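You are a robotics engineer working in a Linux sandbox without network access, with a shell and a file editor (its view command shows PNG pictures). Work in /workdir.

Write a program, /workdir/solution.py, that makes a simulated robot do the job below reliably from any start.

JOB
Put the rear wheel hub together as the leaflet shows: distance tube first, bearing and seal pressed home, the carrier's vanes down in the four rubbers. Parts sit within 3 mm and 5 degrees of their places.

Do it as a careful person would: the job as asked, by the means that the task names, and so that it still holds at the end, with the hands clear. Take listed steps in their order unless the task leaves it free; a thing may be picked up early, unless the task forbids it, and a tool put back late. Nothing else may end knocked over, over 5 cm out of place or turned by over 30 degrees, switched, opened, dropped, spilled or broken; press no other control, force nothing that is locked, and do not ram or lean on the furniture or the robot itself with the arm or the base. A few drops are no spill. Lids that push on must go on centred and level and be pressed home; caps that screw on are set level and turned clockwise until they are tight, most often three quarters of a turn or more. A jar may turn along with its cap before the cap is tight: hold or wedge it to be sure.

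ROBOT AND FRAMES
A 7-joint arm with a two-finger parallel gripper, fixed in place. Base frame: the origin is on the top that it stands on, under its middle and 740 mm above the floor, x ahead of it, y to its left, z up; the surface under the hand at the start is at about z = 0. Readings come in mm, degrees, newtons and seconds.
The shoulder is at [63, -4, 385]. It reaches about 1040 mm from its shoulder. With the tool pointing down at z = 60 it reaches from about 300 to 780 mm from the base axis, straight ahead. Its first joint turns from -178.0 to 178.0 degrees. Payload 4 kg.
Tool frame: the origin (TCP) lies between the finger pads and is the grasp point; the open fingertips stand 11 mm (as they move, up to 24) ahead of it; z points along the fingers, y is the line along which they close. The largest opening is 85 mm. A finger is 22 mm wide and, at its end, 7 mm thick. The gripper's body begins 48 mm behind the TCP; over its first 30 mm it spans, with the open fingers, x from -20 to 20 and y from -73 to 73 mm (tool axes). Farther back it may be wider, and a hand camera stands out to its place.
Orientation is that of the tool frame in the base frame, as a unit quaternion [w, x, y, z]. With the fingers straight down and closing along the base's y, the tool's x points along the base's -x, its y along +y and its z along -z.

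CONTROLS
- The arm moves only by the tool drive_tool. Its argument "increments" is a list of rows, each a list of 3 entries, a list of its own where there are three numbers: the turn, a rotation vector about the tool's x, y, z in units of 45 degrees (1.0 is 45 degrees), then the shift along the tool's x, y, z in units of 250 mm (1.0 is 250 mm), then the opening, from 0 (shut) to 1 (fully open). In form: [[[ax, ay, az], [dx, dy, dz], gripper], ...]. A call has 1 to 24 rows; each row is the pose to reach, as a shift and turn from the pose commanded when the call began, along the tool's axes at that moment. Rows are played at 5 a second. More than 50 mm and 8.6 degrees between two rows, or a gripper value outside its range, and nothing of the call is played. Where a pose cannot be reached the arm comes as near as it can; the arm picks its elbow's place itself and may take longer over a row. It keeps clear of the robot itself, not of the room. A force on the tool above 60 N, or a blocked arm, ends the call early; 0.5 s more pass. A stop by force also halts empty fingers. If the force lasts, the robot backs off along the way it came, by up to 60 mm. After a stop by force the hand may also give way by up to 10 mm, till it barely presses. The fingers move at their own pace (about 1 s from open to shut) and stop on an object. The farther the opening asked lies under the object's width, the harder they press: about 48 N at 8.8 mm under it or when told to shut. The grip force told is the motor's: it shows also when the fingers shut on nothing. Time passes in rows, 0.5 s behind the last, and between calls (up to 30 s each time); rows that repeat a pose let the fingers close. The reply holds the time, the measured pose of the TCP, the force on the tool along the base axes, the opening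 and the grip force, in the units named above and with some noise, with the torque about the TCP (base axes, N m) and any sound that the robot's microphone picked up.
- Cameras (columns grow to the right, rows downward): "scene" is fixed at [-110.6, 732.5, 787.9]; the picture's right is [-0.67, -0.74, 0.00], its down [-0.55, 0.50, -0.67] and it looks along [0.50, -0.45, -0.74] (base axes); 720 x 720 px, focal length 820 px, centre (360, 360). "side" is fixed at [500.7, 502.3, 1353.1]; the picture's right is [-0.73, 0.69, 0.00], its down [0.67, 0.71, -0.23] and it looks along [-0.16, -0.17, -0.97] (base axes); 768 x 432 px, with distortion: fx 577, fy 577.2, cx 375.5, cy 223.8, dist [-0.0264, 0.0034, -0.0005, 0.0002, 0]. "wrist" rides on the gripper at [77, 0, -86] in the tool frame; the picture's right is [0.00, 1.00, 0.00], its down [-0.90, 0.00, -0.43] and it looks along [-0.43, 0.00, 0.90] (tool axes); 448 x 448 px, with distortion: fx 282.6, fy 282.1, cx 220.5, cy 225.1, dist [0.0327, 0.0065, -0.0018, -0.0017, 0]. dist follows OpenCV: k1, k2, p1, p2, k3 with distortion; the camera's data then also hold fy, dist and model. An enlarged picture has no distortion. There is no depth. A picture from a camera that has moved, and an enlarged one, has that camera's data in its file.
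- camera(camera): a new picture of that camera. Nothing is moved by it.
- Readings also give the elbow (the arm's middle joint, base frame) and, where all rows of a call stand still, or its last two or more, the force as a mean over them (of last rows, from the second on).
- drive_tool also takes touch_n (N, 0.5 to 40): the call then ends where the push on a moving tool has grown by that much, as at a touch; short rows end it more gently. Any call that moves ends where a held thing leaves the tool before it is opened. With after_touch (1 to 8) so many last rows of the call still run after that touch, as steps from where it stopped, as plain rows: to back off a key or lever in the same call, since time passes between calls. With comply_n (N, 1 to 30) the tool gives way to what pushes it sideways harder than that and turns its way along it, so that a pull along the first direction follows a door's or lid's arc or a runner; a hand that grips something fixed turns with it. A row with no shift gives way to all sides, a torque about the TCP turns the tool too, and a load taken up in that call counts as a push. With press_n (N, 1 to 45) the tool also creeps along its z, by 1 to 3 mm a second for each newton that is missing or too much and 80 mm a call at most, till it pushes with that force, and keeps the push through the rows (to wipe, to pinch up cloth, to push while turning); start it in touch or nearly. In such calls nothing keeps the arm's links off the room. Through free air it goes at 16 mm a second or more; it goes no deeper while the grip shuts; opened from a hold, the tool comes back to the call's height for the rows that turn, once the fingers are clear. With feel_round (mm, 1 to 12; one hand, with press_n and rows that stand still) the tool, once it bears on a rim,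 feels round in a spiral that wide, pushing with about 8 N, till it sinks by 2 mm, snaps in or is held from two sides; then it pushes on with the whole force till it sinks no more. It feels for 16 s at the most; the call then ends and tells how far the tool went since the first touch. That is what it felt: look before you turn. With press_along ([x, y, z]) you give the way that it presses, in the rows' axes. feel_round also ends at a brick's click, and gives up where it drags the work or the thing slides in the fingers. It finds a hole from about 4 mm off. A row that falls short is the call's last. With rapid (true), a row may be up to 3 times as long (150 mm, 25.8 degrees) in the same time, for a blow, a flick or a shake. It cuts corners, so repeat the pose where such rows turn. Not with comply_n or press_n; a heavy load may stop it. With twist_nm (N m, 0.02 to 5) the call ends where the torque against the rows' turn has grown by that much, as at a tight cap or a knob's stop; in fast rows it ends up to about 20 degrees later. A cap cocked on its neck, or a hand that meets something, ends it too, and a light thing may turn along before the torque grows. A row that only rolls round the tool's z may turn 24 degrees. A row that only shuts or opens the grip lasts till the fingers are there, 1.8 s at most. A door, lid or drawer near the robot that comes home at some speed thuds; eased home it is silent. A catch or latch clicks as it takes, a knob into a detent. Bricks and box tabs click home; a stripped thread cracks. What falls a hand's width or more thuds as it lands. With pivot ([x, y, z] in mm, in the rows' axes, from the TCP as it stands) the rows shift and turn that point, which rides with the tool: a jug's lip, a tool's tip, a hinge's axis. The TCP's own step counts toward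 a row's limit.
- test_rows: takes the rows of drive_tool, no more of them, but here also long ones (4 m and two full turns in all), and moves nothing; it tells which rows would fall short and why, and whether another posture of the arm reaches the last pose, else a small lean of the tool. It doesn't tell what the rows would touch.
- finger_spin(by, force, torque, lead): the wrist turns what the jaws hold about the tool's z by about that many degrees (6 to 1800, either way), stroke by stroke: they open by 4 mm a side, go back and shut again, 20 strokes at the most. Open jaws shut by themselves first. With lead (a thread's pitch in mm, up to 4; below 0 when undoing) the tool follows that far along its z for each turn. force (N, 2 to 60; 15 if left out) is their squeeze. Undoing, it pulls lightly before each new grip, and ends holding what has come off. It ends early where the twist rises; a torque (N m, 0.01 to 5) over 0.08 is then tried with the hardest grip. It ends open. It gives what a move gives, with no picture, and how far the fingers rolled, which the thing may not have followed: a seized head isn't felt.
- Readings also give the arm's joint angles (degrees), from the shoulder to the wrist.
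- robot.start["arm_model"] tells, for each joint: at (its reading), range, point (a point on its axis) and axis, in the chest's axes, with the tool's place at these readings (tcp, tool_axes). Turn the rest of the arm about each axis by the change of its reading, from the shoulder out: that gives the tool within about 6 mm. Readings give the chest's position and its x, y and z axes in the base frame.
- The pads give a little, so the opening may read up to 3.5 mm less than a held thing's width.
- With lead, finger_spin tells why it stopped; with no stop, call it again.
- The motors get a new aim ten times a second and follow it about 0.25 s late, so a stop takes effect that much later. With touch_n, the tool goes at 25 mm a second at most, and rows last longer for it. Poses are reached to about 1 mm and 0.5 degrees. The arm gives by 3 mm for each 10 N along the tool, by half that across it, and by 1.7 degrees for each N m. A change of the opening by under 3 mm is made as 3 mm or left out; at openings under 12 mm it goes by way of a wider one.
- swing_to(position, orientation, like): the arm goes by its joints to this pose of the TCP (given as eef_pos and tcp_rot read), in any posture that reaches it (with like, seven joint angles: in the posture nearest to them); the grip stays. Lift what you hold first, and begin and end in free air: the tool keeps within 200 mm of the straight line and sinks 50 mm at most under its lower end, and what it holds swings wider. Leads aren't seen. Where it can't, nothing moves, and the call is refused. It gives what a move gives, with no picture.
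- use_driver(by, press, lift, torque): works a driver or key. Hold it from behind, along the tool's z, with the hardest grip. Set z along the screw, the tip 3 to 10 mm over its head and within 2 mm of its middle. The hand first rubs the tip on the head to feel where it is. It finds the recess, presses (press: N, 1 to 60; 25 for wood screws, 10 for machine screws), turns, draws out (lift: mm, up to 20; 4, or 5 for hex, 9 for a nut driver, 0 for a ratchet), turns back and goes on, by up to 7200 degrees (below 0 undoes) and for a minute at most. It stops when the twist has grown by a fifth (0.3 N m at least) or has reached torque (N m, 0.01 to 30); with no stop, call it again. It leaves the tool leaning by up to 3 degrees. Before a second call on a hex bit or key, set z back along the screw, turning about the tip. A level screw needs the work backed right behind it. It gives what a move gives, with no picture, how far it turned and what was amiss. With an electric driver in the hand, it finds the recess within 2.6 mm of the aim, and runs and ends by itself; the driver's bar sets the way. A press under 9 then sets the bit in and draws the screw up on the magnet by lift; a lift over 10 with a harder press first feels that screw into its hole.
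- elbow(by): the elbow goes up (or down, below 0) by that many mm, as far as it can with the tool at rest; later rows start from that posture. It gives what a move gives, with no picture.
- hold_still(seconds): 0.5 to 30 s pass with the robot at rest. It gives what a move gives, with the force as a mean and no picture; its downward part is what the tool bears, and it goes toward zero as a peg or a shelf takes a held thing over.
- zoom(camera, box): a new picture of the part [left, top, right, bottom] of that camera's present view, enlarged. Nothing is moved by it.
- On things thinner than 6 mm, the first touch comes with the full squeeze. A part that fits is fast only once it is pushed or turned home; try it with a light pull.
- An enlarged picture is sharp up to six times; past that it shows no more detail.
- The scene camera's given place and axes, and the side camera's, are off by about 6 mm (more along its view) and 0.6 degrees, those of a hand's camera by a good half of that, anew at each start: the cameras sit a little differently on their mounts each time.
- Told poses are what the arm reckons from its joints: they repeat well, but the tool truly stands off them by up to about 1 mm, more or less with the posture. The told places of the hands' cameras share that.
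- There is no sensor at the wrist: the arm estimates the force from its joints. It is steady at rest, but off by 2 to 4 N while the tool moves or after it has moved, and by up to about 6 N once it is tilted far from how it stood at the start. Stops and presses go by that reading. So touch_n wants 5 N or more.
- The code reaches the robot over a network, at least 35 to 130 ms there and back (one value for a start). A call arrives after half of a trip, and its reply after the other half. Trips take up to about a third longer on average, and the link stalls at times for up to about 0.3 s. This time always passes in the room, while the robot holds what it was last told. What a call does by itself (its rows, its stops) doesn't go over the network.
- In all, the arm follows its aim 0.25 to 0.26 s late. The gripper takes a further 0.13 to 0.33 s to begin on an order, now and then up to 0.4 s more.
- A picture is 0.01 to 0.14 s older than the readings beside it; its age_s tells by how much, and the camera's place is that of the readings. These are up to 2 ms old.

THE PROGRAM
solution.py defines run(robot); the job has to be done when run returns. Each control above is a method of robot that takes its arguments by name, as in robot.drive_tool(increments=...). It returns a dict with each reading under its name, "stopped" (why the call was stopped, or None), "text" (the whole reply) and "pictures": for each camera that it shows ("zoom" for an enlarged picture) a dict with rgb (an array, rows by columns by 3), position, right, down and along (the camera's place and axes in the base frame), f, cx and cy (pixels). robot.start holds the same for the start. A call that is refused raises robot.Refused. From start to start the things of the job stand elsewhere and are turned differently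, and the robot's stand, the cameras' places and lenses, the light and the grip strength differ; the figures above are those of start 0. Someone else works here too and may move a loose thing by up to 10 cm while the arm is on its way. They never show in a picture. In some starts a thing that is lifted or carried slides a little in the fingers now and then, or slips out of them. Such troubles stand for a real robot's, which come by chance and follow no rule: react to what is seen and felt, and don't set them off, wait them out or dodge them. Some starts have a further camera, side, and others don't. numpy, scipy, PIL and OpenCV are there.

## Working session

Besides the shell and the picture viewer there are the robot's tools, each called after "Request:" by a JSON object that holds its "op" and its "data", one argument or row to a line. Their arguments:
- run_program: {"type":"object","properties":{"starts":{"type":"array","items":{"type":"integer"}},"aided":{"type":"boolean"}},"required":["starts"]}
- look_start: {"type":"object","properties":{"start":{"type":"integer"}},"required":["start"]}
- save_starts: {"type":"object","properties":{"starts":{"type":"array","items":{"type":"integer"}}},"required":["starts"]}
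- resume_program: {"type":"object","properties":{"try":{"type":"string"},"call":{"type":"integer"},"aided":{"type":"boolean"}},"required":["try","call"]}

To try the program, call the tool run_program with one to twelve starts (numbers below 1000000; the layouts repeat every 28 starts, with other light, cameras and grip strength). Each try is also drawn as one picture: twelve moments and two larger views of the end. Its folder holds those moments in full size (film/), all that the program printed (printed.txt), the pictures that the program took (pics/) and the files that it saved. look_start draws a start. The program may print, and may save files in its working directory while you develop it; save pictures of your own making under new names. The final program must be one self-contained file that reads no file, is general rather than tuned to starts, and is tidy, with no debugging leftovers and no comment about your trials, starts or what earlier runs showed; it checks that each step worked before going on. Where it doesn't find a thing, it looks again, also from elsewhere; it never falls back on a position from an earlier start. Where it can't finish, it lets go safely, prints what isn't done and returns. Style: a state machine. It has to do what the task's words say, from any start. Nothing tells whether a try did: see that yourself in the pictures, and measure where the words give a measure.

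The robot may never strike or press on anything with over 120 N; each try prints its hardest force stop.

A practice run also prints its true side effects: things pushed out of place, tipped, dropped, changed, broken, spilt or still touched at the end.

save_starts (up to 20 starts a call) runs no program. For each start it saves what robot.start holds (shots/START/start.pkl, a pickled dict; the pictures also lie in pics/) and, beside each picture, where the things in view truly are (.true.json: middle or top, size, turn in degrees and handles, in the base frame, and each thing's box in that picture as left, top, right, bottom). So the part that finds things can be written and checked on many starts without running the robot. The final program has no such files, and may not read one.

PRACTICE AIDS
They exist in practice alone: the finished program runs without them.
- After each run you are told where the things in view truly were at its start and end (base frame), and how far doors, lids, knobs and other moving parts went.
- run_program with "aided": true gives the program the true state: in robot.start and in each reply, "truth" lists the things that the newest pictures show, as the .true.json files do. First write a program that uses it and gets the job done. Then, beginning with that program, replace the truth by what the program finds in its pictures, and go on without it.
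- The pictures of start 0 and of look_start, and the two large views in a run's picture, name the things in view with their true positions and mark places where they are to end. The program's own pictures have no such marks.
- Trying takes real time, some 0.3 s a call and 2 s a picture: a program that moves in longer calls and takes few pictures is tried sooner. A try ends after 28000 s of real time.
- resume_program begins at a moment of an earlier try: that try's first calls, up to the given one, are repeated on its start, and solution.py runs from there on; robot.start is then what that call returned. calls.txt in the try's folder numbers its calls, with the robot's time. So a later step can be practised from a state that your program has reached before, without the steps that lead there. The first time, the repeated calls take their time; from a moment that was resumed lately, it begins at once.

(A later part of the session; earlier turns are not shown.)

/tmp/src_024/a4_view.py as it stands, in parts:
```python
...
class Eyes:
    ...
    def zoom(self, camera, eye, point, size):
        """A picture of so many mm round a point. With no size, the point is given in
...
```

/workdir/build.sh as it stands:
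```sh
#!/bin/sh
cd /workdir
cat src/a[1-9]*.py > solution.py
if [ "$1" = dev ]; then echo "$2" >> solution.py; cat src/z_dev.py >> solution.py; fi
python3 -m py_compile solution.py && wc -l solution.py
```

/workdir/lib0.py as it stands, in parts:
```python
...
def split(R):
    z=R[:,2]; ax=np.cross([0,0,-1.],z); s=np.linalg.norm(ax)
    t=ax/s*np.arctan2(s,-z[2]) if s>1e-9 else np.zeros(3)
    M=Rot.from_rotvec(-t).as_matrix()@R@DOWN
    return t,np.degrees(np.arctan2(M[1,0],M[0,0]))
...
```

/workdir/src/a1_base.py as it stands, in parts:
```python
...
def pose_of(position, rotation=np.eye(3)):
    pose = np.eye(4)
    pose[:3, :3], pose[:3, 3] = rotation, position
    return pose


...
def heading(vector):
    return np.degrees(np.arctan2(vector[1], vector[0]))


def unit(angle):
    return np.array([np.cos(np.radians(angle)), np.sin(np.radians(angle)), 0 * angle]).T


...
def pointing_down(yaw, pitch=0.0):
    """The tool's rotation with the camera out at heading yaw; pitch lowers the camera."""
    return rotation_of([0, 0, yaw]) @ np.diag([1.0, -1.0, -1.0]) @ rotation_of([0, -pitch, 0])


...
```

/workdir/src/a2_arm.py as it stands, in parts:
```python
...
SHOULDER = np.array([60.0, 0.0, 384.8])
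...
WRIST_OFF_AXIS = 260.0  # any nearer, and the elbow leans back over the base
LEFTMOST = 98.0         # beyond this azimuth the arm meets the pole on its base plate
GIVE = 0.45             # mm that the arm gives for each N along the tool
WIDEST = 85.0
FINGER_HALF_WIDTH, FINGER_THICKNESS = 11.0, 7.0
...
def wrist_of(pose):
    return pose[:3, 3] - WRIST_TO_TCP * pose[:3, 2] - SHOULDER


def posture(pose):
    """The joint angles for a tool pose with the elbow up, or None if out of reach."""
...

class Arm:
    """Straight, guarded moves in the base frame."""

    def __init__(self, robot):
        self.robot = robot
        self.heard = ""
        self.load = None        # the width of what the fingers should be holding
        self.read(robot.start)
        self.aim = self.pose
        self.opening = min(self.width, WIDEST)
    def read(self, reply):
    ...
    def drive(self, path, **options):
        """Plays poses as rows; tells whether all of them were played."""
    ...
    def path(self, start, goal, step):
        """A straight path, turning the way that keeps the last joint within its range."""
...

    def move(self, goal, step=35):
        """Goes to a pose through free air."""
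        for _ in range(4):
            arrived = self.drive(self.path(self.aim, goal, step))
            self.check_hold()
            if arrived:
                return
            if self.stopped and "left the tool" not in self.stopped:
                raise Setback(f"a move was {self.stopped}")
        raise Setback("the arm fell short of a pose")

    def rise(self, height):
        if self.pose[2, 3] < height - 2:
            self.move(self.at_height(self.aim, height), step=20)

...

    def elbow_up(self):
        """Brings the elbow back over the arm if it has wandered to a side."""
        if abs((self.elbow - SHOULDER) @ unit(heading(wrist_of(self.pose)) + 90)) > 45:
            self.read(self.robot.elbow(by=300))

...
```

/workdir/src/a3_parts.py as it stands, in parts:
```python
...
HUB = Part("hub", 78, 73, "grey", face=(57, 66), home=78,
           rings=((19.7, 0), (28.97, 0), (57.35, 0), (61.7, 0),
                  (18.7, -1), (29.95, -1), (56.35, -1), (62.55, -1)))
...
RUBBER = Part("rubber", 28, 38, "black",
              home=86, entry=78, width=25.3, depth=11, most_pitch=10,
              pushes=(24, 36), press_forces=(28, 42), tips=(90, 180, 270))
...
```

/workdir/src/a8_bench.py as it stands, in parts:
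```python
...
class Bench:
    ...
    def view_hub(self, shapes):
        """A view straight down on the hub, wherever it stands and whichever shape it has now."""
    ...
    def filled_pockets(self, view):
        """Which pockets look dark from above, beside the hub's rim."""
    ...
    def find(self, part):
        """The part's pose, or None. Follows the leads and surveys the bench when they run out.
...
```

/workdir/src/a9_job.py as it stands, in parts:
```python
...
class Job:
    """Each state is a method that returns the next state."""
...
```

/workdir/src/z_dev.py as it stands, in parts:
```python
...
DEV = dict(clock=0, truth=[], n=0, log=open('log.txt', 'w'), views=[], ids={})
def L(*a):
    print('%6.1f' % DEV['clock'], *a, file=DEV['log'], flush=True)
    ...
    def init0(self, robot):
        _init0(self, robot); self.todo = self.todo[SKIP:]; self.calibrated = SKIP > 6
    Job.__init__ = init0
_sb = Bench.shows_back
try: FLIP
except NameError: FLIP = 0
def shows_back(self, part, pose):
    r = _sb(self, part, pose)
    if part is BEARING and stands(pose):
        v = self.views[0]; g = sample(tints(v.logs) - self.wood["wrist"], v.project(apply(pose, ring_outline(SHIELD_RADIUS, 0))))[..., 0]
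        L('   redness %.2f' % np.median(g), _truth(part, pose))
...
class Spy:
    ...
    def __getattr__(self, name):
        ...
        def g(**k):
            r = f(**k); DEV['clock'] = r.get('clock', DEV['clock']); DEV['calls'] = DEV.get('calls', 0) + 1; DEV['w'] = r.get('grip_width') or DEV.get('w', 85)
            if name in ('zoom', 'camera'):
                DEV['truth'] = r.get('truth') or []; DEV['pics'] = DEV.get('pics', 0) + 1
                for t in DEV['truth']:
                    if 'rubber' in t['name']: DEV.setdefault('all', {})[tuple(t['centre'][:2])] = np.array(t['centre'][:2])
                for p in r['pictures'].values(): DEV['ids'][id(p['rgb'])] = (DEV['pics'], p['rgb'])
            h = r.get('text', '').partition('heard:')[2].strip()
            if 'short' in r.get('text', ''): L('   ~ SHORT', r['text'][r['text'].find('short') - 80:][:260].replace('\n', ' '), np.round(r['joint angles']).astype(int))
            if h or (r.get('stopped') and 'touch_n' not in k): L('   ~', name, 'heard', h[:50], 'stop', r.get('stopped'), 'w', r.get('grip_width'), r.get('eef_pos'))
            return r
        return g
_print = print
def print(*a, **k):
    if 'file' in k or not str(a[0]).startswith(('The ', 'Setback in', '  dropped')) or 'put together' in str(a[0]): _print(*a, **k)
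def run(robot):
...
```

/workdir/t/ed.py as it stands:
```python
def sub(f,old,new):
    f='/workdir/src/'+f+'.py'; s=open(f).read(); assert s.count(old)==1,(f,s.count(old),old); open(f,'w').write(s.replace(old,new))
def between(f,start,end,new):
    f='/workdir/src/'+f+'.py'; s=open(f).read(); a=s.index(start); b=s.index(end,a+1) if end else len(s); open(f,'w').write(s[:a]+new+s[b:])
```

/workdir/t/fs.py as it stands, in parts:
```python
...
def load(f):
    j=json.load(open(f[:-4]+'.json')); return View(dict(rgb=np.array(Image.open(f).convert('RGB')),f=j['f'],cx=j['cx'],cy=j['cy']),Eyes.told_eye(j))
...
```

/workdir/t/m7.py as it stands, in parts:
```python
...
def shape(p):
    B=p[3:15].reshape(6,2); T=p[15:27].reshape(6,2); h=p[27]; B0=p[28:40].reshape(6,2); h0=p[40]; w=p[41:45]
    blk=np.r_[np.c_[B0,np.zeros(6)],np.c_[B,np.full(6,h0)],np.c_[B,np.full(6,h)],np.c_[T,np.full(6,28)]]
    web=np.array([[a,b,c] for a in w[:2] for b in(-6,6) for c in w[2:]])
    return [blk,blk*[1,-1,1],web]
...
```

```bash
cd /workdir && grep -n "travel\|blocked\|SHORT" runs/047_start47/log.txt | cut -c1-200 | awk -F: '$1<330' | head -60
```

```text
2:   4.1    travel [159.3 457.  299.8] y77.6 l5.0 q [72 24 -8 97  4 54 -3]
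4:   6.8    travel [162.6 422.1 199.8] y76.4 l0.0 q [ 72  32  -5 106   4  42  -4]
5:   9.0    travel [162.9 421.9 124.9] y76.4 l0.0 q [ 73  41  -4 109   6  31  -5]
6:  14.5    travel [163.2 422.3 125.2] y166.4 l0.1 q [ 71  41  -8 108  10  31  81]
7:  16.5    travel [194.4 362.5 190. ] y166.4 l0.1 q [ 62  29 -10 115   8  36  89]
8:  23.5    travel [107.6 384.2 190.2] y-13.4 l0.2 q [ 99  30  23 116 -18  37 -78]
9:  26.4    travel [162.3 422.  125.2] y-13.4 l0.2 q [ 89  41  18 109 -22  33 -70]
10:  30.9    travel [162.8 422.  150.5] y76.7 l22.0 q [ 78  33   2 131  13  -6 -13]
19:  36.4    travel [121.9 375.3 300.2] y41.4 l15.0 q [ 87  11  -3 118  18  42 -61]
23:  38.7    travel [165.3 434.5 300. ] y76.4 l10.1 q [ 67  19 -12 106   6  45  -6]
29:  46.5    travel [320.1 395.4 300.5] y56.9 l0.0 q [53 28 -6 90  3 62 -2]
33:  48.9    travel [260.4 303.3 299.6] y56.5 l10.2 q [ 50   9  -7 120   2  41  -2]
36:  52.8    travel [275.9 326.6  97.3] y60.3 l0.2 q [ 54  42  -3 117   6  21  -2]
48:  67.4    travel [158.1 407.7 167.7] y74.2 l0.2 q [ 70  35  -9 110   9  36 -10]
63:  96.2    travel [177.4 361.7 299.9] y111.4 l15.0 q [ 41  13 -26 118  -8  41  51]
70: 100.7    travel [390.4 538.8 299.8] y-2.9 l0.2 q [ 63  50  12  50  -9  81 -57]
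73: 109.2    travel [193.4 515.7 299.8] y-163.8 l0.1 q [ 67  36 -14  77   9  68 114]
76: 113.9    travel [167.1 435.  300.4] y76.2 l10.1 q [ 85  19  12 106  -6  46   6]
82: 120.4    ~ drive_tool heard  stop stopped in row 1: the arm was blocked (arm near the robot's body); the commanded pose is now the measured one w 85.3 [167.0, 435.2, 300.3]
83: 120.4 !! SETBACK a move was stopped in row 1: the arm was blocked (arm near the robot's body); the commanded pose is now the measured one
88: 124.8    travel [177.8 361.9 299.7] y111.4 l15.1 q [ 64  11   1 119 -17  42  61]
92: 130.5    travel [391.1 538.9 299.8] y-2.9 l0.1 q [ 68  51  26  49 -20  84 -51]
95: 138.7    travel [193.6 515.5 299.8] y-164.0 l0.3 q [ 69  36 -12  77   7  68 115]
98: 143.4    travel [166.3 434.3 300.3] y76.1 l10.1 q [ 84  18  10 106  -4  45   4]
104: 151.8    travel [ 85.5 694.8 299.4] y87.9 l9.9 q [89 52  4 46 -4 73  2]
114: 163.7    travel [288.5 193.  300.3] y40.2 l0.1 q [ 58   7  20 121  -3  52   4]
124: 175.2    travel [442.4 362.2 300.1] y43.3 l9.8 q [ 56  29  20  91 -12  52  10]
134: 187.1    travel [358.8 627.4 299.5] y64.6 l9.9 q [ 69  52  13  46 -11  73   5]
147: 200.6    travel [177.4 361.2 299.9] y111.4 l14.9 q [ 58  11  -6 118 -15  41  59]
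151: 206.2    travel [392.  539.7 299.6] y-2.9 l0.1 q [ 64  50  17  48 -13  83 -55]
155: 209.8    travel [270.7 499.  300.1] y67.1 l15.2 q [66 27 -1 94  1 44  0]
158: 214.2    travel [288.8 543.7  92. ] y30.1 l0.4 q [ 71  58   8  74  -8  49 -32]
170: 236.8    travel [159.6 406.9 125.1] y73.4 l0.3 q [ 74  40  -3 111   3  29  -6]
192: 266.3    travel [121.5 374.7 299.9] y41.2 l15.2 q [ 91  11   2 119  17  41 -60]
199: 268.6    travel [264.8 250.9 299.5] y50.6 l5.1 q [ 48  14  -3 113   1  59  -1]
203: 273.6    travel [247.5 123.7 299.8] y151.9 l20.1 q [  9   8  -6 124 -14  63 145]
206: 275.5    travel [221.  245.1 299.6] y165.7 l15.0 q [ 28  13 -18 117 -10  59 126]
207: 278.2    travel [176.7 360.5 300.2] y111.2 l15.0 q [ 51  11 -13 118 -13  41  56]
210: 285.7    travel [193.3 149.9  96. ] y-30.7 l35.1 q [ 16  49   7 136 -52  36  12]
221: 306.3    travel [317.8 495.8  93.9] y-40.4 l34.9 q [ 48  59   7  84 -53  55 -46]
225: 322.2    travel [176.1 361.7 300.2] y111.6 l15.0 q [ 49  12 -16 118 -12  41  55]
229: 324.9    travel [293.5 600.8 299.3] y98.8 l0.1 q [68 52 -3 44  3 84 29]
233: 327.9    travel [287.5 463.  299.6] y63.7 l15.2 q [66 24  3 99 -2 42  2]
236: 336.4    travel [308.3 505.   94.3] y-46.2 l0.3 q [  70   55   11   81  -12   45 -101]
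248: 357.9    travel [201.9 408.  138.1] y89.0 l0.4 q [ 63  40 -12 108  15  34   5]
268: 396.9    travel [177.1 362.1 301.4] y111.2 l14.9 q [ 38  13 -30 117  -6  41  48]
274: 400.2    travel [361.9 305.5 301.2] y45.4 l0.3 q [40 23 -7 98  3 59 -3]
278: 404.1    travel [315.1 194.1 301.7] y115.4 l15.0 q [  2  11 -24 119 -13  52  98]
281: 409.2    travel [295.5 235.9  95.1] y47.9 l0.1 q [ 41  39  -5 128  13  13 -10]
293: 427.7    travel [159.7 364.3 147.4] y-1.4 l0.6 q [ 74  34   0 119  -2  28 -74]
313: 460.6    travel [121.8 374.3 301.4] y41.2 l14.6 q [ 85  11  -5 118  18  43 -61]
319: 463.1    travel [142.8 328.5 301. ] y75.6 l0.3 q [ 66  12 -12 114   3  54  -3]
321: 466.5    travel [292.8  41.  301.8] y10.0 l14.9 q [ 25  10  17 120  -2  66   4]
325: 471.4    travel [193.7 119.7 301.6] y-90.6 l25.0 q [  70    8    9  126   12   68 -157]
328: 480.4    travel [220.1 245.9 301.3] y166.4 l15.2 q [ 29  13 -17 117 -11  60 127]
329: 483.1    travel [176.8 361.2 300.9] y111.1 l14.7 q [ 50  12 -15 118 -12  42  55]
```

```bash
cd /workdir && cp solution.py /tmp/clean054.py && cat > solution.py <<'E'
import numpy as np
def run(robot):
    s=robot.start
    for k in ('eef_pos','tcp_rot','joint angles','elbow','stopped'): print(k,s.get(k))
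    print(s.get('text','')[:900])
    robot.camera(camera='scene')
E
```

```text
(no output)
```

Request:
{"op": "resume_program", "data": {
  "try": "054_start215",
  "call": 504
}}

```text
start 215: the program ran to its end; ended at 712 s after 1 calls; force stops 0; side effects: none; picture: runs/055_start215/film.png
truly, at the start (base frame, mm): rear wheel hub middle [159.0, 407.0, 39.0], turned 89.0 degrees; long distance tube middle [274.0, 326.0, 28.0], turned 178.0 degrees; sprocket carrier middle [159.0, 585.0, 27.0], turned -178.0 degrees; gold axle collar middle [349.0, 405.0, 13.0], turned 38.0 degrees; black damper rubber middle [293.0, 238.0, 14.0], turned -42.0 degrees; black damper rubber middle [193.0, 24.0, 14.0], turned 94.0 degrees; black damper rubber middle [119.0, 238.0, 14.0], turned 88.0 degrees; black damper rubber middle [183.0, 159.0, 14.0], turned -121.0 degrees; wheel bearing middle [289.0, 544.0, 6.0], turned -91.0 degrees; brown dust seal middle [196.0, 765.0, 5.0], turned -80.0 degrees; leaflet middle [-83.0, 485.0, 133.0], turned 104.0 degrees
truly, at the end (base frame, mm): rear wheel hub middle [159.0, 407.0, 39.0], turned 89.0 degrees; long distance tube middle [159.0, 406.0, 42.0], turned -163.0 degrees; sprocket carrier middle [159.0, 407.0, 93.0], turned 178.0 degrees; gold axle collar middle [349.0, 405.0, 13.0], turned 38.0 degrees; black damper rubber middle [158.0, 367.0, 72.0], turned -91.0 degrees; black damper rubber middle [119.0, 409.0, 72.0], turned 178.0 degrees; black damper rubber middle [199.0, 407.0, 72.0], turned -1.0 degrees; black damper rubber middle [160.0, 448.0, 72.0], turned 89.0 degrees; wheel bearing middle [159.0, 407.0, 76.0], turned -92.0 degrees; brown dust seal middle [196.0, 765.0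, 5.0], turned -80.0 degrees; leaflet middle [-83.0, 485.0, 133.0], turned 104.0 degrees
eef_pos [195.4, 762.1, 94.1]
tcp_rot [-0.085, 0.786, 0.602, 0.111]
joint angles [84.3, 72.0, 12.9, 41.6, -13.3, 51.4, -0.2]
elbow [105.0, 398.0, 514.1]
stopped None
clock: 712.1
eef_pos: [195.4, 762.1, 94.1]
tcp_rot: [-0.085, 0.786, 0.602, 0.111]
ft_force: [-1.0, 1.7, 1.0]
wrist_torque: [-0.41, -0.21, 0.02]
grip_width: 46.0
grip_force: 0.0
joint angles: [84.3, 72.0, 12.9, 41.6, -13.3, 51.4, -0.2]
elbow: [105.0, 398.0, 514.1]
joints allow a turn about the tool's z of: [190.0, -190.0]
chest position: [-0.0, 0.1, 384.7]
chest axes: [[1.0, 0.0, 0.0], [0.0, 1.0, 0.0], [0.0, 0.0, 1.0]]
hardest press of base, trunk or arm so far: 50 N
stops so far: 5
```

```bash
cd /workdir && ./build.sh; sed -n 74,92p runs/047_start47/log.txt | cut -c1-220; sed -n 1,6p runs/020_start7/log.txt | cut -c1-220; ls shots/*/pics/*side*.png | head -20
```

```text
1892 solution.py
 109.2    note wrist [('coll', 0.88, 348, 407), ('bear', 0.59, 288, 546), ('carr', 0.54, 159, 586)]
 109.2    fit_standing bearing [288.9 546.2  12. ] y0.0 l0.0 moved [ 0.8 -0.1  0. ] s0.53 err [-0.1  2.2  0. ] yaw -91.0 tilt 0 f018
 113.9    travel [167.1 435.  300.4] y76.2 l10.1 q [ 85  19  12 106  -6  46   6]
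 113.9    note wrist [('coll', 0.86, 350, 405), ('bear', 0.7, 290, 544), ('rubb', 0.69, 184, 159), ('carr', 0.56, 160, 583), ('carr', 0.29, -25, 509), ('tube', 0.27, 210, 61), ('tube', 0.27, 113, 261)]
 113.9    note scene []
 113.9    note scene [('rubb', 0.93, 187, 159), ('rubb', 0.91, 297, 240), ('rubb', 0.82, 121, 237), ('rubb', 0.72, 201, 23), ('rubb', 0.27, -103, 313)]
 113.9    note scene [('seal', 0.68, 192, 769), ('carr', 0.62, 156, 587), ('bear', 0.5, 288, 549)]
 113.9    note scene [('coll', 0.83, 351, 409), ('bear', 0.67, 288, 549), ('carr', 0.48, 158, 587), ('rubb', 0.43, 297, 241)]
 120.4    ~ drive_tool heard  stop stopped in row 1: the arm was blocked (arm near the robot's body); the commanded pose is now the measured one w 85.3 [167.0, 435.2, 300.3]
 120.4 !! SETBACK a move was stopped in row 1: the arm was blocked (arm near the robot's body); the commanded pose is now the measured one
 120.4 RECOVER bearing call 86
 121.6    grip (85.0,) w 85.3 f 0 
 122.8    grip (91.3,) w 85.3 f 0 
 122.8 INSPECT_HUB bearing call 88
 124.8    travel [177.8 361.9 299.7] y111.4 l15.1 q [ 64  11   1 119 -17  42  61]
 124.8    fit_standing hub [160.4 407.4  78. ] y-1.2 l0.0 moved [ 0.3 -0.5  0. ] s0.54 err [ 1.4  0.4 -0. ] yaw 89.0 tilt 0 f019
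 124.8    turn -1.2 s0.73
 124.8 FIND_PART bearing call 90
 130.5    travel [391.1 538.9 299.8] y-2.9 l0.1 q [ 68  51  26  49 -20  84 -51]
   0.0 FIND_HUB distance tube call 2
   6.6    travel [508.1 139.6 300. ] y17.3 l4.9 q [ 36  25  28  97 -14  56  13]
   6.6 CALIBRATE distance tube call 6
  11.5    travel [462.1 114.9 200.1] y16.0 l0.2 q [ 22  30   9 109  -7  41   7]
  13.2    travel [462.1 114.7 124.5] y16.0 l0.1 q [ 21  39   7 112  -9  29   9]
  18.1    travel [462.  114.9 124.9] y105.8 l0.2 q [ 12  40  -5 112   6  29  84]
shots/0/pics/000_side.png
shots/1/pics/000_side.png
shots/10/pics/000_side.png
shots/11/pics/000_side.png
shots/12/pics/000_side.png
shots/13/pics/000_side.png
shots/2/pics/000_side.png
shots/3/pics/000_side.png
shots/4/pics/000_side.png
shots/5/pics/000_side.png
shots/6/pics/000_side.png
shots/7/pics/000_side.png
shots/8/pics/000_side.png
shots/9/pics/000_side.png
```

View /workdir/start0/pics/000_side.png

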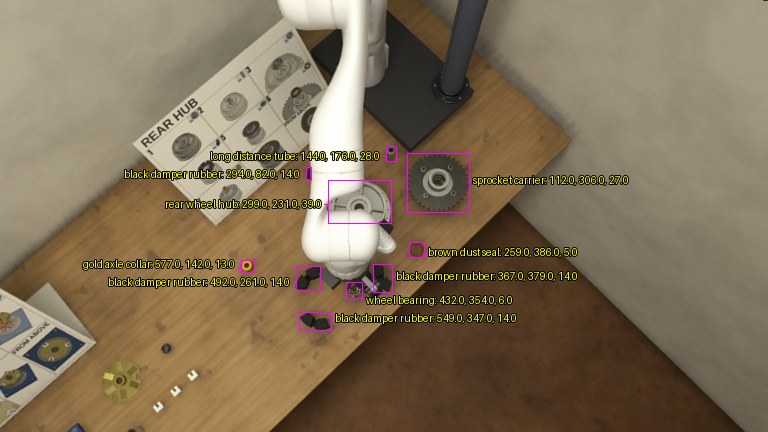

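```bash
cd /workdir && python3 - <<'E'
import json,glob,numpy as np
for f in sorted(glob.glob('shots/*/pics/000_s*.json')+glob.glob('runs/05[34]*/pics/000_s*.json')):
    if 'true' in f: continue
    d=json.load(open(f)); R=np.array([d['right'],d['down'],d['along']]); W,H=2*d['cx'],2*d['cy']
    top=0
    for z in range(100,1500,25):
        p=R@(np.array([-45,170,z])-d['position'])
        if p[2]>0 and 0<d['cx']+d['f']*p[0]/p[2]<W and 0<d['cy']+d['f']*p[1]/p[2]<H: top=z
    if top>650: print(f,top)
E
```

```text
(no output)
```

```bash
cd /workdir && cat > solution.py <<'E'
import numpy as np
from scipy.spatial.transform import Rotation
def run(robot):
    for wrist,head in (((450,-150,900),135),((330,-120,950),135),((380,150,950),160)):
        a=np.radians(head); z=np.array([np.cos(a),np.sin(a),0]); x=np.array([np.sin(a),-np.cos(a),0])
        R=np.array([x,np.cross(z,x),z]).T
        try:
            r=robot.swing_to(position=(np.array(wrist)+310*z).tolist(),orientation=np.roll(Rotation.from_matrix(R).as_quat(),1).tolist())
            print(r['eef_pos'],r['joint angles'],r['stopped'])
            robot.camera(camera='wrist')
        except robot.Refused as e: print('refused',str(e)[:200])
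E
```

```text
(no output)
```

Request:
{"op": "run_program", "data": {
  "starts": [19],
  "aided": true
}}

```text
start 19: the program ran to its end; ended at 14 s after 6 calls; force stops 0; side effects: none; picture: runs/056_start19/film.png
truly, at the start (base frame, mm): rear wheel hub middle [159.0, 407.0, 39.0], turned 89.0 degrees; long distance tube middle [274.0, 326.0, 28.0], turned 178.0 degrees; sprocket carrier middle [159.0, 585.0, 27.0], turned -178.0 degrees; gold axle collar middle [349.0, 405.0, 13.0], turned 38.0 degrees; black damper rubber middle [293.0, 238.0, 14.0], turned -42.0 degrees; black damper rubber middle [193.0, 24.0, 14.0], turned 94.0 degrees; black damper rubber middle [119.0, 238.0, 14.0], turned 88.0 degrees; black damper rubber middle [183.0, 159.0, 14.0], turned -121.0 degrees; wheel bearing middle [289.0, 544.0, 6.0], turned -91.0 degrees; brown dust seal middle [196.0, 765.0, 5.0], turned -80.0 degrees; leaflet middle [-83.0, 485.0, 133.0], turned 104.0 degrees
truly, at the end (base frame, mm): rear wheel hub middle [159.0, 407.0, 39.0], turned 89.0 degrees; long distance tube middle [274.0, 326.0, 28.0], turned 178.0 degrees; sprocket carrier middle [159.0, 585.0, 27.0], turned -178.0 degrees; gold axle collar middle [349.0, 405.0, 13.0], turned 38.0 degrees; black damper rubber middle [293.0, 238.0, 14.0], turned -42.0 degrees; black damper rubber middle [193.0, 24.0, 14.0], turned 94.0 degrees; black damper rubber middle [119.0, 238.0, 14.0], turned 88.0 degrees; black damper rubber middle [183.0, 159.0, 14.0], turned -121.0 degrees; wheel bearing middle [289.0, 544.0, 6.0], turned -91.0 degrees; brown dust seal middle [196.0, 765.0, 5.0], turned -80.0 degrees
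[230.6, 68.6, 900.1] [-53.9, 39.0, -98.9, 50.6, -59.8, 114.7, -38.8] None
[110.9, 99.2, 950.2] [-73.8, 30.7, -115.1, 59.0, -70.0, 109.4, -41.7] None
[88.2, 256.2, 950.3] [-14.3, 26.6, -89.2, 48.9, -66.3, 103.3, -36.8] None
```

```bash
cd /workdir && ./build.sh; ls runs/056*/pics
```

```text
1892 solution.py
000_scene.json
000_scene.png
000_side.json
000_side.png
000_wrist.json
000_wrist.png
003_wrist.json
003_wrist.png
005_wrist.json
005_wrist.png
008_wrist.json
008_wrist.png
```

```bash
cd /workdir && python3 - <<'E'
import json,numpy as np,cv2
ims=[]
for n in ('003','005','008'):
    d=json.load(open(f'runs/056_start19/pics/{n}_wrist.json')); im=cv2.imread(f'runs/056_start19/pics/{n}_wrist.png')
    R=np.array([d['right'],d['down'],d['along']])
    for z in range(500,1400,100):
        p=R@(np.array([-45,170,z])-d['position']); u=(int(d['cx']+d['f']*p[0]/p[2]),int(d['cy']+d['f']*p[1]/p[2]))
        cv2.circle(im,u,2,(0,255,0),-1); cv2.putText(im,str(z),u,0,0.35,(0,255,255))
    print(d['position'],d['along']); ims.append(np.rot90(im,1 if d['right'][2]>0 else -1))
cv2.imwrite('/tmp/m.png',np.hstack(ims))
E
```

```text
[344.9, 62.0, 899.0] [-0.9428, 0.3333, 0.002]
[224.8, 92.8, 949.7] [-0.9438, 0.3304, -0.0019]
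[194.3, 298.6, 949.4] [-0.9952, -0.0981, -0.001]
```

View /tmp/m.png

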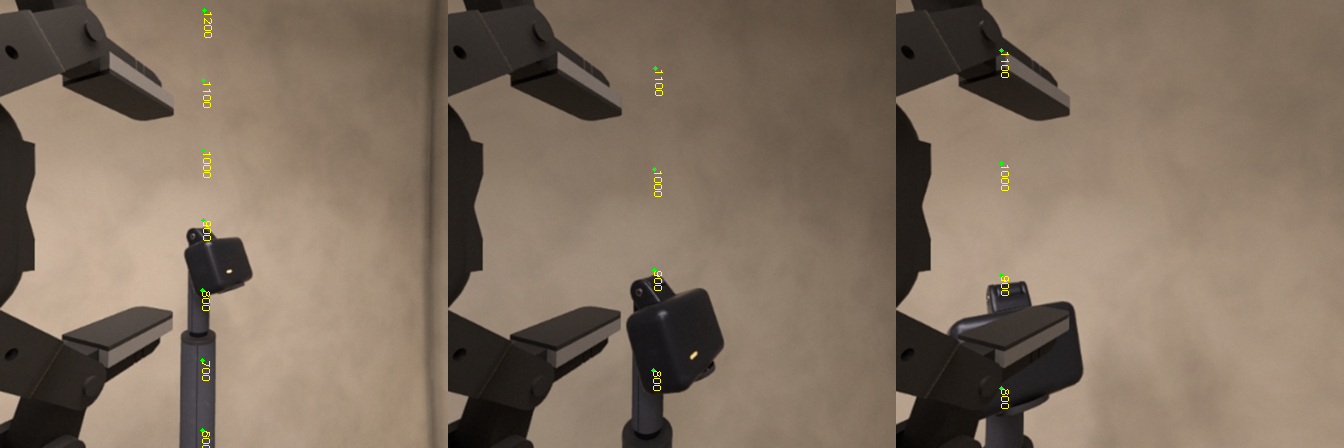

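```bash
cd /workdir && cat src/a1_base.py src/a2_arm.py > solution.py && cat >> solution.py <<'E'
def run(robot):
    arm=Arm(robot); arm.rise(330)
    def at(az,level): return pose_of([*(SHOULDER+level*unit(float(az)))[:2],330],pointing_down(az))
    arm.move(at(50,400))
    for level in (300,350,400,440,480,520):
        arm.move(at(66,level)); arm.read(robot.elbow(by=300))
        for az in range(69,104,3):
            ok=arm.drive(arm.path(arm.aim,at(az,level),6))
            if ok: r=robot.elbow(by=300); arm.read(r)
            if not ok or arm.stopped: break
        t=robot.hold_still(seconds=0.5)['text']
        print(level,az,arm.stopped[:70],arm.joints,arm.elbow,t[t.find('hardest'):][:60].replace('\n',' '))
        for _ in range(3):
            if arm.drive(arm.path(arm.aim,at(66,level),20)): break
            print('  back',arm.stopped[:70])
E
```

```text
(no output)
```

Request:
{"op": "run_program", "data": {
  "starts": [19,0],
  "aided": true
}}

```text
start 19: the program ran to its end; ended at 236 s after 170 calls; force stops 0; side effects: none; picture: runs/057_start19/film.png
truly, at the start (base frame, mm): rear wheel hub middle [159.0, 407.0, 39.0], turned 89.0 degrees; long distance tube middle [274.0, 326.0, 28.0], turned 178.0 degrees; sprocket carrier middle [159.0, 585.0, 27.0], turned -178.0 degrees; gold axle collar middle [349.0, 405.0, 13.0], turned 38.0 degrees; black damper rubber middle [293.0, 238.0, 14.0], turned -42.0 degrees; black damper rubber middle [193.0, 24.0, 14.0], turned 94.0 degrees; black damper rubber middle [119.0, 238.0, 14.0], turned 88.0 degrees; black damper rubber middle [183.0, 159.0, 14.0], turned -121.0 degrees; wheel bearing middle [289.0, 544.0, 6.0], turned -91.0 degrees; brown dust seal middle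 [196.0, 765.0, 5.0], turned -80.0 degrees; leaflet middle [-83.0, 485.0, 133.0], turned 104.0 degrees
truly, at the end (base frame, mm): rear wheel hub middle [159.0, 407.0, 39.0], turned 89.0 degrees; long distance tube middle [274.0, 326.0, 28.0], turned 178.0 degrees; sprocket carrier middle [159.0, 585.0, 27.0], turned -178.0 degrees; gold axle collar middle [349.0, 405.0, 13.0], turned 38.0 degrees; black damper rubber middle [293.0, 238.0, 14.0], turned -42.0 degrees; black damper rubber middle [193.0, 24.0, 14.0], turned 94.0 degrees; black damper rubber middle [119.0, 238.0, 14.0], turned 88.0 degrees; black damper rubber middle [183.0, 159.0, 14.0], turned -121.0 degrees; wheel bearing middle [289.0, 544.0, 6.0], turned -91.0 degrees; brown dust seal middle [196.0, 765.0, 5.0], turned -80.0 degrees; leaflet middle [-83.0, 485.0, 133.0], turned 104.0 degrees
300 102  [ 1.060e+02  4.400e+00  4.400e+00  1.172e+02 -1.000e-01  5.840e+01
  2.000e-01] [ 56.   32.9 803.9] ]
350 102  [ 82.5  12.3 -23.  108.8   5.4  60.1  -5.7] [ 77.  86. 796.] ]
400 102  [ 78.3  20.1 -31.3 100.   11.4  63.2 -11.4] [ 95.  138.  780.9] ]
440 102  [ 80.7  25.  -30.5  92.9  13.6  65.7 -12.4] [ 94.1 172.  766.9] ]
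480 102  [ 89.3  28.4 -19.4  85.3   9.9  68.1  -8.5] [ 68.2 197.9 756. ] ]
520 102  [ 91.2  33.3 -18.2  76.7  10.5  71.5  -7.8] [ 60.9 229.1 738. ] ]

start 0: the program ran to its end; ended at 225 s after 170 calls; force stops 0; side effects: none; picture: runs/057_start0/film.png
truly, at the start (base frame, mm): rear wheel hub middle [299.0, 231.0, 39.0], turned -96.0 degrees; long distance tube middle [144.0, 176.0, 28.0], turned 48.0 degrees; sprocket carrier middle [112.0, 306.0, 27.0], turned 6.0 degrees; gold axle collar middle [577.0, 142.0, 13.0], turned -50.0 degrees; black damper rubber middle [367.0, 379.0, 14.0], turned -15.0 degrees; black damper rubber middle [294.0, 82.0, 14.0], turned 77.0 degrees; black damper rubber middle [492.0, 261.0, 14.0], turned -90.0 degrees; black damper rubber middle [549.0, 347.0, 14.0], turned 28.0 degrees; wheel bearing middle [432.0, 354.0, 6.0], turned 5.0 degrees; brown dust seal middle [259.0, 386.0, 5.0], turned -133.0 degrees
truly, at the end (base frame, mm): rear wheel hub middle [299.0, 231.0, 39.0], turned -96.0 degrees; long distance tube middle [144.0, 176.0, 28.0], turned 48.0 degrees; sprocket carrier middle [112.0, 306.0, 27.0], turned 6.0 degrees; gold axle collar middle [577.0, 142.0, 13.0], turned -50.0 degrees; black damper rubber middle [367.0, 379.0, 14.0], turned -15.0 degrees; black damper rubber middle [294.0, 82.0, 14.0], turned 77.0 degrees; black damper rubber middle [492.0, 261.0, 14.0], turned -90.0 degrees; black damper rubber middle [549.0, 347.0, 14.0], turned 28.0 degrees; wheel bearing middle [432.0, 354.0, 6.0], turned 5.0 degrees; brown dust seal middle [259.0, 386.0, 5.0], turned -133.0 degrees
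300 102  [ 91.8   4.8 -11.  117.    1.4  58.3  -1.3] [ 63.9  34.  803.9] ]
350 102  [ 72.8  13.7 -35.3 108.7   9.3  60.2 -10.2] [ 95.   90.  794.2] ]
400 102  [ 76.4  20.2 -34.  100.5  12.6  62.8 -12.6] [ 99.9 136.9 780.8] ]
440 102  [ 84.6  23.9 -24.6  93.3  10.9  65.  -10. ] [ 81.8 167.  770. ] ]
480 102  [ 87.3  28.8 -22.9  85.3  11.9  68.3 -10.2] [ 74.7 200.1 755. ] ]
520 102  [99.2 32.  -4.5 77.1  2.7 70.9 -2.1] [ 30.  220.9 742.1] ]
```

```bash
cd /workdir && ./build.sh
```

```text
1892 solution.py
```

```bash
cd /workdir && python3 - <<'E'
exec(open('/workdir/t/ed.py').read())
sub('a2_arm','''LEFTMOST = 98.0         # beyond this azimuth the arm meets the pole on its base plate
''','''LEFTMOST = 98.0         # beyond this azimuth the arm meets the pole on its base plate
POLE_SIDE = 62.0        # beyond this one a high elbow comes near the box on top of that pole
''')
sub('a2_arm','''class Arm:
''','''def near_pole(pose):
    joints = posture(pose)
    return joints is not None and joints[0] > POLE_SIDE and joints[1] < 32


class Arm:
''')
sub('a2_arm','''    def move(self, goal, step=35):
        """Goes to a pose through free air."""
        for _ in range(4):
            arrived = self.drive(self.path(self.aim, goal, step))
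''','''    def follow(self, path):
        """Plays a path; near the pole in short pieces, so that the elbow cannot wander left."""
        if len(path) < 3 or not any(map(near_pole, path)):
            return self.drive(path)
        for first in range(0, len(path), 5):
            self.elbow_up(most_left=8)
            if not self.drive(path[first:first + 5]):
                return False
        return True

    def move(self, goal, step=35):
        """Goes to a pose through free air."""
        for _ in range(4):
            arrived = self.follow(self.path(self.aim, goal, step))
''')
sub('a2_arm','''    def elbow_up(self):
        """Brings the elbow back over the arm if it has wandered to a side."""
        if abs((self.elbow - SHOULDER) @ unit(heading(wrist_of(self.pose)) + 90)) > 45:
''','''    def elbow_up(self, most_left=45):
        """Brings the elbow back over the arm if it has wandered to a side."""
        if not -45 < (self.elbow - SHOULDER) @ unit(heading(wrist_of(self.pose)) + 90) < most_left:
''')
sub('z_dev','''            h = r.get('text', '').partition('heard:')[2].strip()
''','''            h = r.get('text', '').partition('heard:')[2].strip()
            hp = r.get('text', '').partition('hardest')[2][:50]
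            if hp != DEV.get('hp', ''): DEV['hp'] = hp; L('!! hardest', hp.replace('\\n', ' '))
            if 'elbow' in r and r['elbow'][2] > 745:
                e = np.array(r['elbow']) - SHOULDER; over = np.radians(heading(e) - 55 - r['joint angles'][1]) * np.hypot(*e[:2])
                if over > 5: L('   ~ ELBOW', name, 'over %.0f' % over, np.round(r['joint angles']).astype(int))
''')
sub('z_dev','''self.todo = self.todo[SKIP:]; self.calibrated = SKIP > 6
    Job.__init__ = init0
''','''self.todo = self.todo[SKIP:]; self.calibrated = SKIP > 6
    Job.__init__ = init0
    _fp = Job.find_part
    def find_part(self):
        if self.part is RUBBER and not DEV.get('pk'):
            DEV['pk'] = 1; self.pockets = self.bench.filled_pockets(self.bench.view_hub([HUB])); self.bench.fallen[RUBBER] = []
        return _fp(self)
    Job.find_part = find_part
''')
E
./build.sh dev "SKIP=5"; python3 - <<'E'
import json,glob,numpy as np,cv2
fs=[f for f in sorted(glob.glob('/workdir/runs/054_start218/pics/*zoom.json'))]
T=np.array([353,113,16.]); out=[]
for f in fs:
    n=int(f.split('/')[-1][:3])
    if n<440: continue
    d=json.load(open(f)); R=np.array([d['right'],d['down'],d['along']]); p=R@(T-d['position'])
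    u=np.array([d['cx'],d['cy']])+d['f']*p[:2]/p[2]; im=cv2.imread(f[:-4]+'png'); s=d['f']/p[2]
    if p[2]>0 and 20<u[0]<im.shape[1]-20 and 20<u[1]<im.shape[0]-20:
        M=np.array([[1.2/s,0,80-u[0]*1.2/s],[0,1.2/s,80-u[1]*1.2/s]]); c=cv2.warpAffine(im,M,(160,160)); cv2.putText(c,'%d %.1f'%(n,s),(2,12),0,0.4,(0,255,255)); out.append(c)
out=out[:48]; out+=[out[0]*0]*(-len(out)%8)
cv2.imwrite('/tmp/m.png',np.vstack([np.hstack(out[i:i+8]) for i in range(0,len(out),8)]))
E
```

```text
2148 solution.py
```

View /tmp/m.png

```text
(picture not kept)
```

```bash
cd /workdir && tail -3 solution.py | cut -c1-100; grep -n "^SKIP=" solution.py; awk '$1>=405 && $1<=440' runs/054_start218/calls.txt | tr '\n' ';' | sed 's/drive_tool/d/g; s/ s / /g'
```

```text
    except Exception: L(traceback.format_exc()); print(traceback.format_exc()[-700:])
    print('clock %.0f calls %d pics %d real %.0f' % (DEV['clock'], DEV['calls'], DEV['pics'], time.t
    pickle.dump(DEV['views'], open('views.pkl', 'wb'))
1909:SKIP=5
405 601.4 d;406 601.6 zoom;407 602.5 zoom;408 605.3 d;409 605.4 zoom;410 608.3 d;411 608.4 zoom;412 609.7 zoom;413 609.9 zoom;414 611.0 zoom;415 611.8 zoom;416 613.4 zoom;417 614.4 zoom;418 615.4 zoom;419 615.9 zoom;420 617.3 zoom;421 619.4 d;422 619.6 zoom;423 620.5 zoom;424 620.8 zoom;425 621.1 zoom;426 624.0 d;427 624.1 zoom;428 627.1 d;429 627.2 zoom;430 628.6 zoom;431 628.8 zoom;432 630.1 zoom;433 632.1 zoom;434 633.3 zoom;435 637.5 d;436 637.6 zoom;437 641.2 d;438 641.3 zoom;439 642.6 zoom;440 642.8 zoom;
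```

Request:
{"op": "resume_program", "data": {
  "try": "054_start218",
  "call": 437,
  "aided": true
}}

```text
start 218: the program ran to its end; ended at 1107 s after 346 calls; force stops 0; side effects: none; picture: runs/058_start218/film.png
truly, at the start (base frame, mm): rear wheel hub middle [430.0, 178.0, 39.0], turned 44.0 degrees; long distance tube middle [395.0, -105.0, 28.0], turned 135.0 degrees; sprocket carrier middle [571.0, 318.0, 27.0], turned 65.0 degrees; gold axle collar middle [197.0, 112.0, 13.0], turned -44.0 degrees; black damper rubber middle [526.0, 108.0, 14.0], turned -65.0 degrees; black damper rubber middle [285.0, 83.0, 14.0], turned 61.0 degrees; black damper rubber middle [254.0, 185.0, 14.0], turned -73.0 degrees; black damper rubber middle [228.0, -1.0, 14.0], turned 88.0 degrees; wheel bearing middle [431.0, 21.0, 6.0], turned -125.0 degrees; brown dust seal middle [733.0, 286.0, 5.0], turned 150.0 degrees
truly, at the end (base frame, mm): rear wheel hub middle [430.0, 178.0, 39.0], turned 44.0 degrees; long distance tube middle [429.0, 178.0, 42.0], turned 171.0 degrees; sprocket carrier middle [571.0, 318.0, 27.0], turned 65.0 degrees; gold axle collar middle [197.0, 112.0, 13.0], turned -44.0 degrees; black damper rubber middle [401.0, 150.0, 72.0], turned -135.0 degrees; black damper rubber middle [402.0, 207.0, 72.0], turned 133.0 degrees; black damper rubber middle [458.0, 149.0, 72.0], turned -46.0 degrees; black damper rubber middle [353.0, 113.0, 16.0], turned -6.0 degrees; wheel bearing middle [430.0, 178.0, 76.0], turned -96.0 degrees; brown dust seal middle [733.0, 286.0, 5.0], turned 150.0 degrees; leaflet middle [277.0, 421.0, 133.0], turned 44.0 degrees
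Not done: rubber, sprocket carrier, dust seal, collar.
clock 1107 calls 346 pics 259 real 600
```

```bash
cd /workdir; grep -n "" runs/058_start218/log.txt | sed -n 20,85p | cut -c1-230
```

```text
20: 678.4    fit_standing hub [428.5 178.5  78. ] y0.0 l0.0 moved [-0.3  0.5  0. ] s0.58 err [-1.5  0.5 -0. ] yaw 44.0 tilt 0 f008
21: 678.4    turn 44.6 s0.91
22: 679.7    travel [402.3 164.8 300.5] y26.0 l10.1 q [ 10  12 -18 117   6  42  -5]
23: 679.7    fit_standing hub [428.6 178.3  78. ] y44.6 l0.0 moved [ 0.1 -0.2  0. ] s0.59 err [-1.4  0.3 -0. ] yaw 44.0 tilt 0 f009
24: 679.7    turn 44.6 s0.90
25: 679.7    filled_pockets {1, 2, 3} [(-0.14, 0.09), (-1.8, -1.81), (-1.6, -1.71), (-1.5, -1.5)]
26: 679.7 FIND_PART rubber call 28
27: 681.3    travel [454.6 190.5 299.5] y26.0 l10.1 q [ 10  19 -20 107  10  45  -9]
28: 681.3    note wrist [('coll', 0.68, 197, 112), ('carr', 0.56, 568, 318), ('tube', 0.29, 353, 128), ('tube', 0.24, 350, 121)]
29: 681.3    note scene [('carr', 0.51, 564, 314), ('carr', 0.25, 416, 436)]
30: 681.3    note scene [('coll', 0.82, 200, 115), ('rubb', 0.32, 350, 125), ('rubb', 0.3, 348, 99), ('rubb', 0.3, 351, 115)]
31: 681.3    note scene [('seal', 0.61, 723, 281), ('carr', 0.39, 566, 314), ('carr', 0.24, 556, 276)]
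32: 681.3    note scene []
33: 691.1    travel [443.2 164.8 300.1] y23.8 l0.2 q [ 10  22 -19 101   8  58  -7]
34: 691.1    note wrist [('coll', 0.81, 197, 112), ('tube', 0.26, 354, 127)]
35: 694.8    travel [602.8 420.2 299.8] y38.0 l10.1 q [ 31  51 -18  49  15  72  -7]
36: 694.8    note wrist [('carr', 0.57, 570, 317), ('seal', 0.51, 731, 290), ('carr', 0.27, 442, 465)]
37: 694.8    note scene [('carr', 0.51, 564, 314), ('carr', 0.25, 416, 436)]
38: 694.8    note wrist []
39: 694.8    note scene [('coll', 0.83, 200, 115), ('rubb', 0.32, 350, 125), ('rubb', 0.3, 346, 99), ('rubb', 0.3, 351, 114)]
40: 694.8    note wrist [('carr', 0.26, 444, 465)]
41: 694.8    note scene [('seal', 0.62, 722, 281), ('carr', 0.39, 566, 314), ('carr', 0.25, 556, 276)]
42: 694.8    note wrist [('seal', 0.57, 731, 291)]
43: 694.8    note scene []
44: 694.8    note wrist [('carr', 0.63, 570, 319)]
45: 708.5    travel [338.8 415.9 300. ] y-10.7 l4.8 q [ 47  33 -10  82   1  67 -67]
46: 708.5    note wrist []
47: 708.5    note scene [('carr', 0.51, 564, 314), ('carr', 0.24, 416, 436)]
48: 708.5    note wrist []
49: 708.5    note scene [('coll', 0.83, 200, 115), ('rubb', 0.32, 350, 125), ('rubb', 0.3, 347, 99), ('rubb', 0.3, 351, 114)]
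50: 708.5    note wrist []
51: 708.5    note scene [('seal', 0.61, 723, 281), ('carr', 0.39, 566, 314), ('carr', 0.25, 556, 276)]
52: 708.5    note wrist [('rubb', 0.27, 108, 125)]
53: 708.5    note scene []
54: 708.5    note wrist []
55: 721.4    travel [198.4 184.8 299.7] y34.3 l15.0 q [ 28  10 -23 120   0  65 -17]
56: 721.4    note wrist [('tube', 0.32, 204, 123)]
57: 726.6    travel [181.9 240.6 299.9] y63.5 l10.3 q [ 37  13 -31 117   7  62  -8]
58: 726.6    note wrist [('rubb', 0.63, 353, 129), ('rubb', 0.58, 346, 102), ('rubb', 0.54, 350, 114), ('coll', 0.33, 196, 113), ('carr', 0.27, 185, 296)]
59: 726.6    note scene [('carr', 0.52, 564, 314), ('carr', 0.24, 416, 436)]
60: 726.6    note wrist []
61: 726.6    note scene [('coll', 0.83, 200, 115), ('rubb', 0.31, 351, 124), ('rubb', 0.3, 347, 99), ('rubb', 0.3, 351, 114), ('rubb', 0.29, 153, 305)]
62: 726.6    note wrist []
63: 726.6    note scene [('seal', 0.61, 723, 281), ('carr', 0.39, 566, 314), ('carr', 0.24, 556, 276)]
64: 726.6    note wrist [('rubb', 0.59, 352, 129), ('coll', 0.57, 196, 112), ('rubb', 0.55, 346, 102), ('rubb', 0.48, 350, 113)]
65: 726.6    note scene []
66: 726.6    note wrist [('coll', 0.54, 196, 112)]
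67: 741.0    travel [437.9 183.5 300. ] y33.4 l0.1 q [ 15  22 -15 100   6  58   1]
68: 741.0    note wrist [('coll', 0.79, 196, 112), ('tube', 0.27, 352, 129)]
69: 744.1    travel [247.1 310.2 299.4] y3.3 l0.1 q [ 46  16 -16 111   5  54 -61]
70: 744.1    note wrist []
71: 747.5    travel [323.2 -26.5 299.7] y23.5 l10.0 q [  0   9   2 120   4  61  22]
72: 747.5    note wrist [('coll', 0.77, 197, 112), ('rubb', 0.56, 349, 98), ('rubb', 0.55, 353, 125), ('rubb', 0.5, 347, 112)]
73: 747.5    note scene []
74: 747.5    note wrist [('coll', 0.83, 197, 112), ('rubb', 0.65, 353, 127), ('rubb', 0.62, 353, 126), ('rubb', 0.53, 349, 111)]
75: 747.5    note scene [('coll', 0.83, 200, 115), ('rubb', 0.29, 348, 98), ('rubb', 0.28, 353, 125), ('rubb', 0.26, 349, 108)]
76: 747.5    note wrist []
77: 747.5    note scene [('seal', 0.6, 723, 281)]
78: 747.5    note wrist []
79: 747.5    note scene []
80: 747.5    note wrist []
81: 759.9    travel [447.2 125.4 299.8] y15.5 l0.1 q [ 15  20  -3 103   2  57  -4]
82: 759.9    note wrist [('coll', 0.8, 197, 112), ('rubb', 0.46, 352, 113), ('rubb', 0.36, 356, 127), ('rubb', 0.34, 357, 128)]
83: 759.9    fit_standing rubber [356.3 116.6  28. ] y-113.4 l0.0 moved [3.5 2.9 0. ] s0.23 err [ 3.3  3.6 -2. ] yaw -6.0 tilt 90 f010
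84: 759.9    fit_standing rubber [357.2 128.1  15.4] y84.3 l90.0 moved [1.1 0.4 0. ] s0.42 err [ 2.8  1.2 -0.6] yaw -6.0 tilt 90 f011
85: 759.9    fit_standing rubber [358.7 127.9  15.4] y84.3 l90.0 moved [ 1.  -0.2  0. ] s0.42 err [ 4.3  1.  -0.6] yaw -6.0 tilt 90 f012
```

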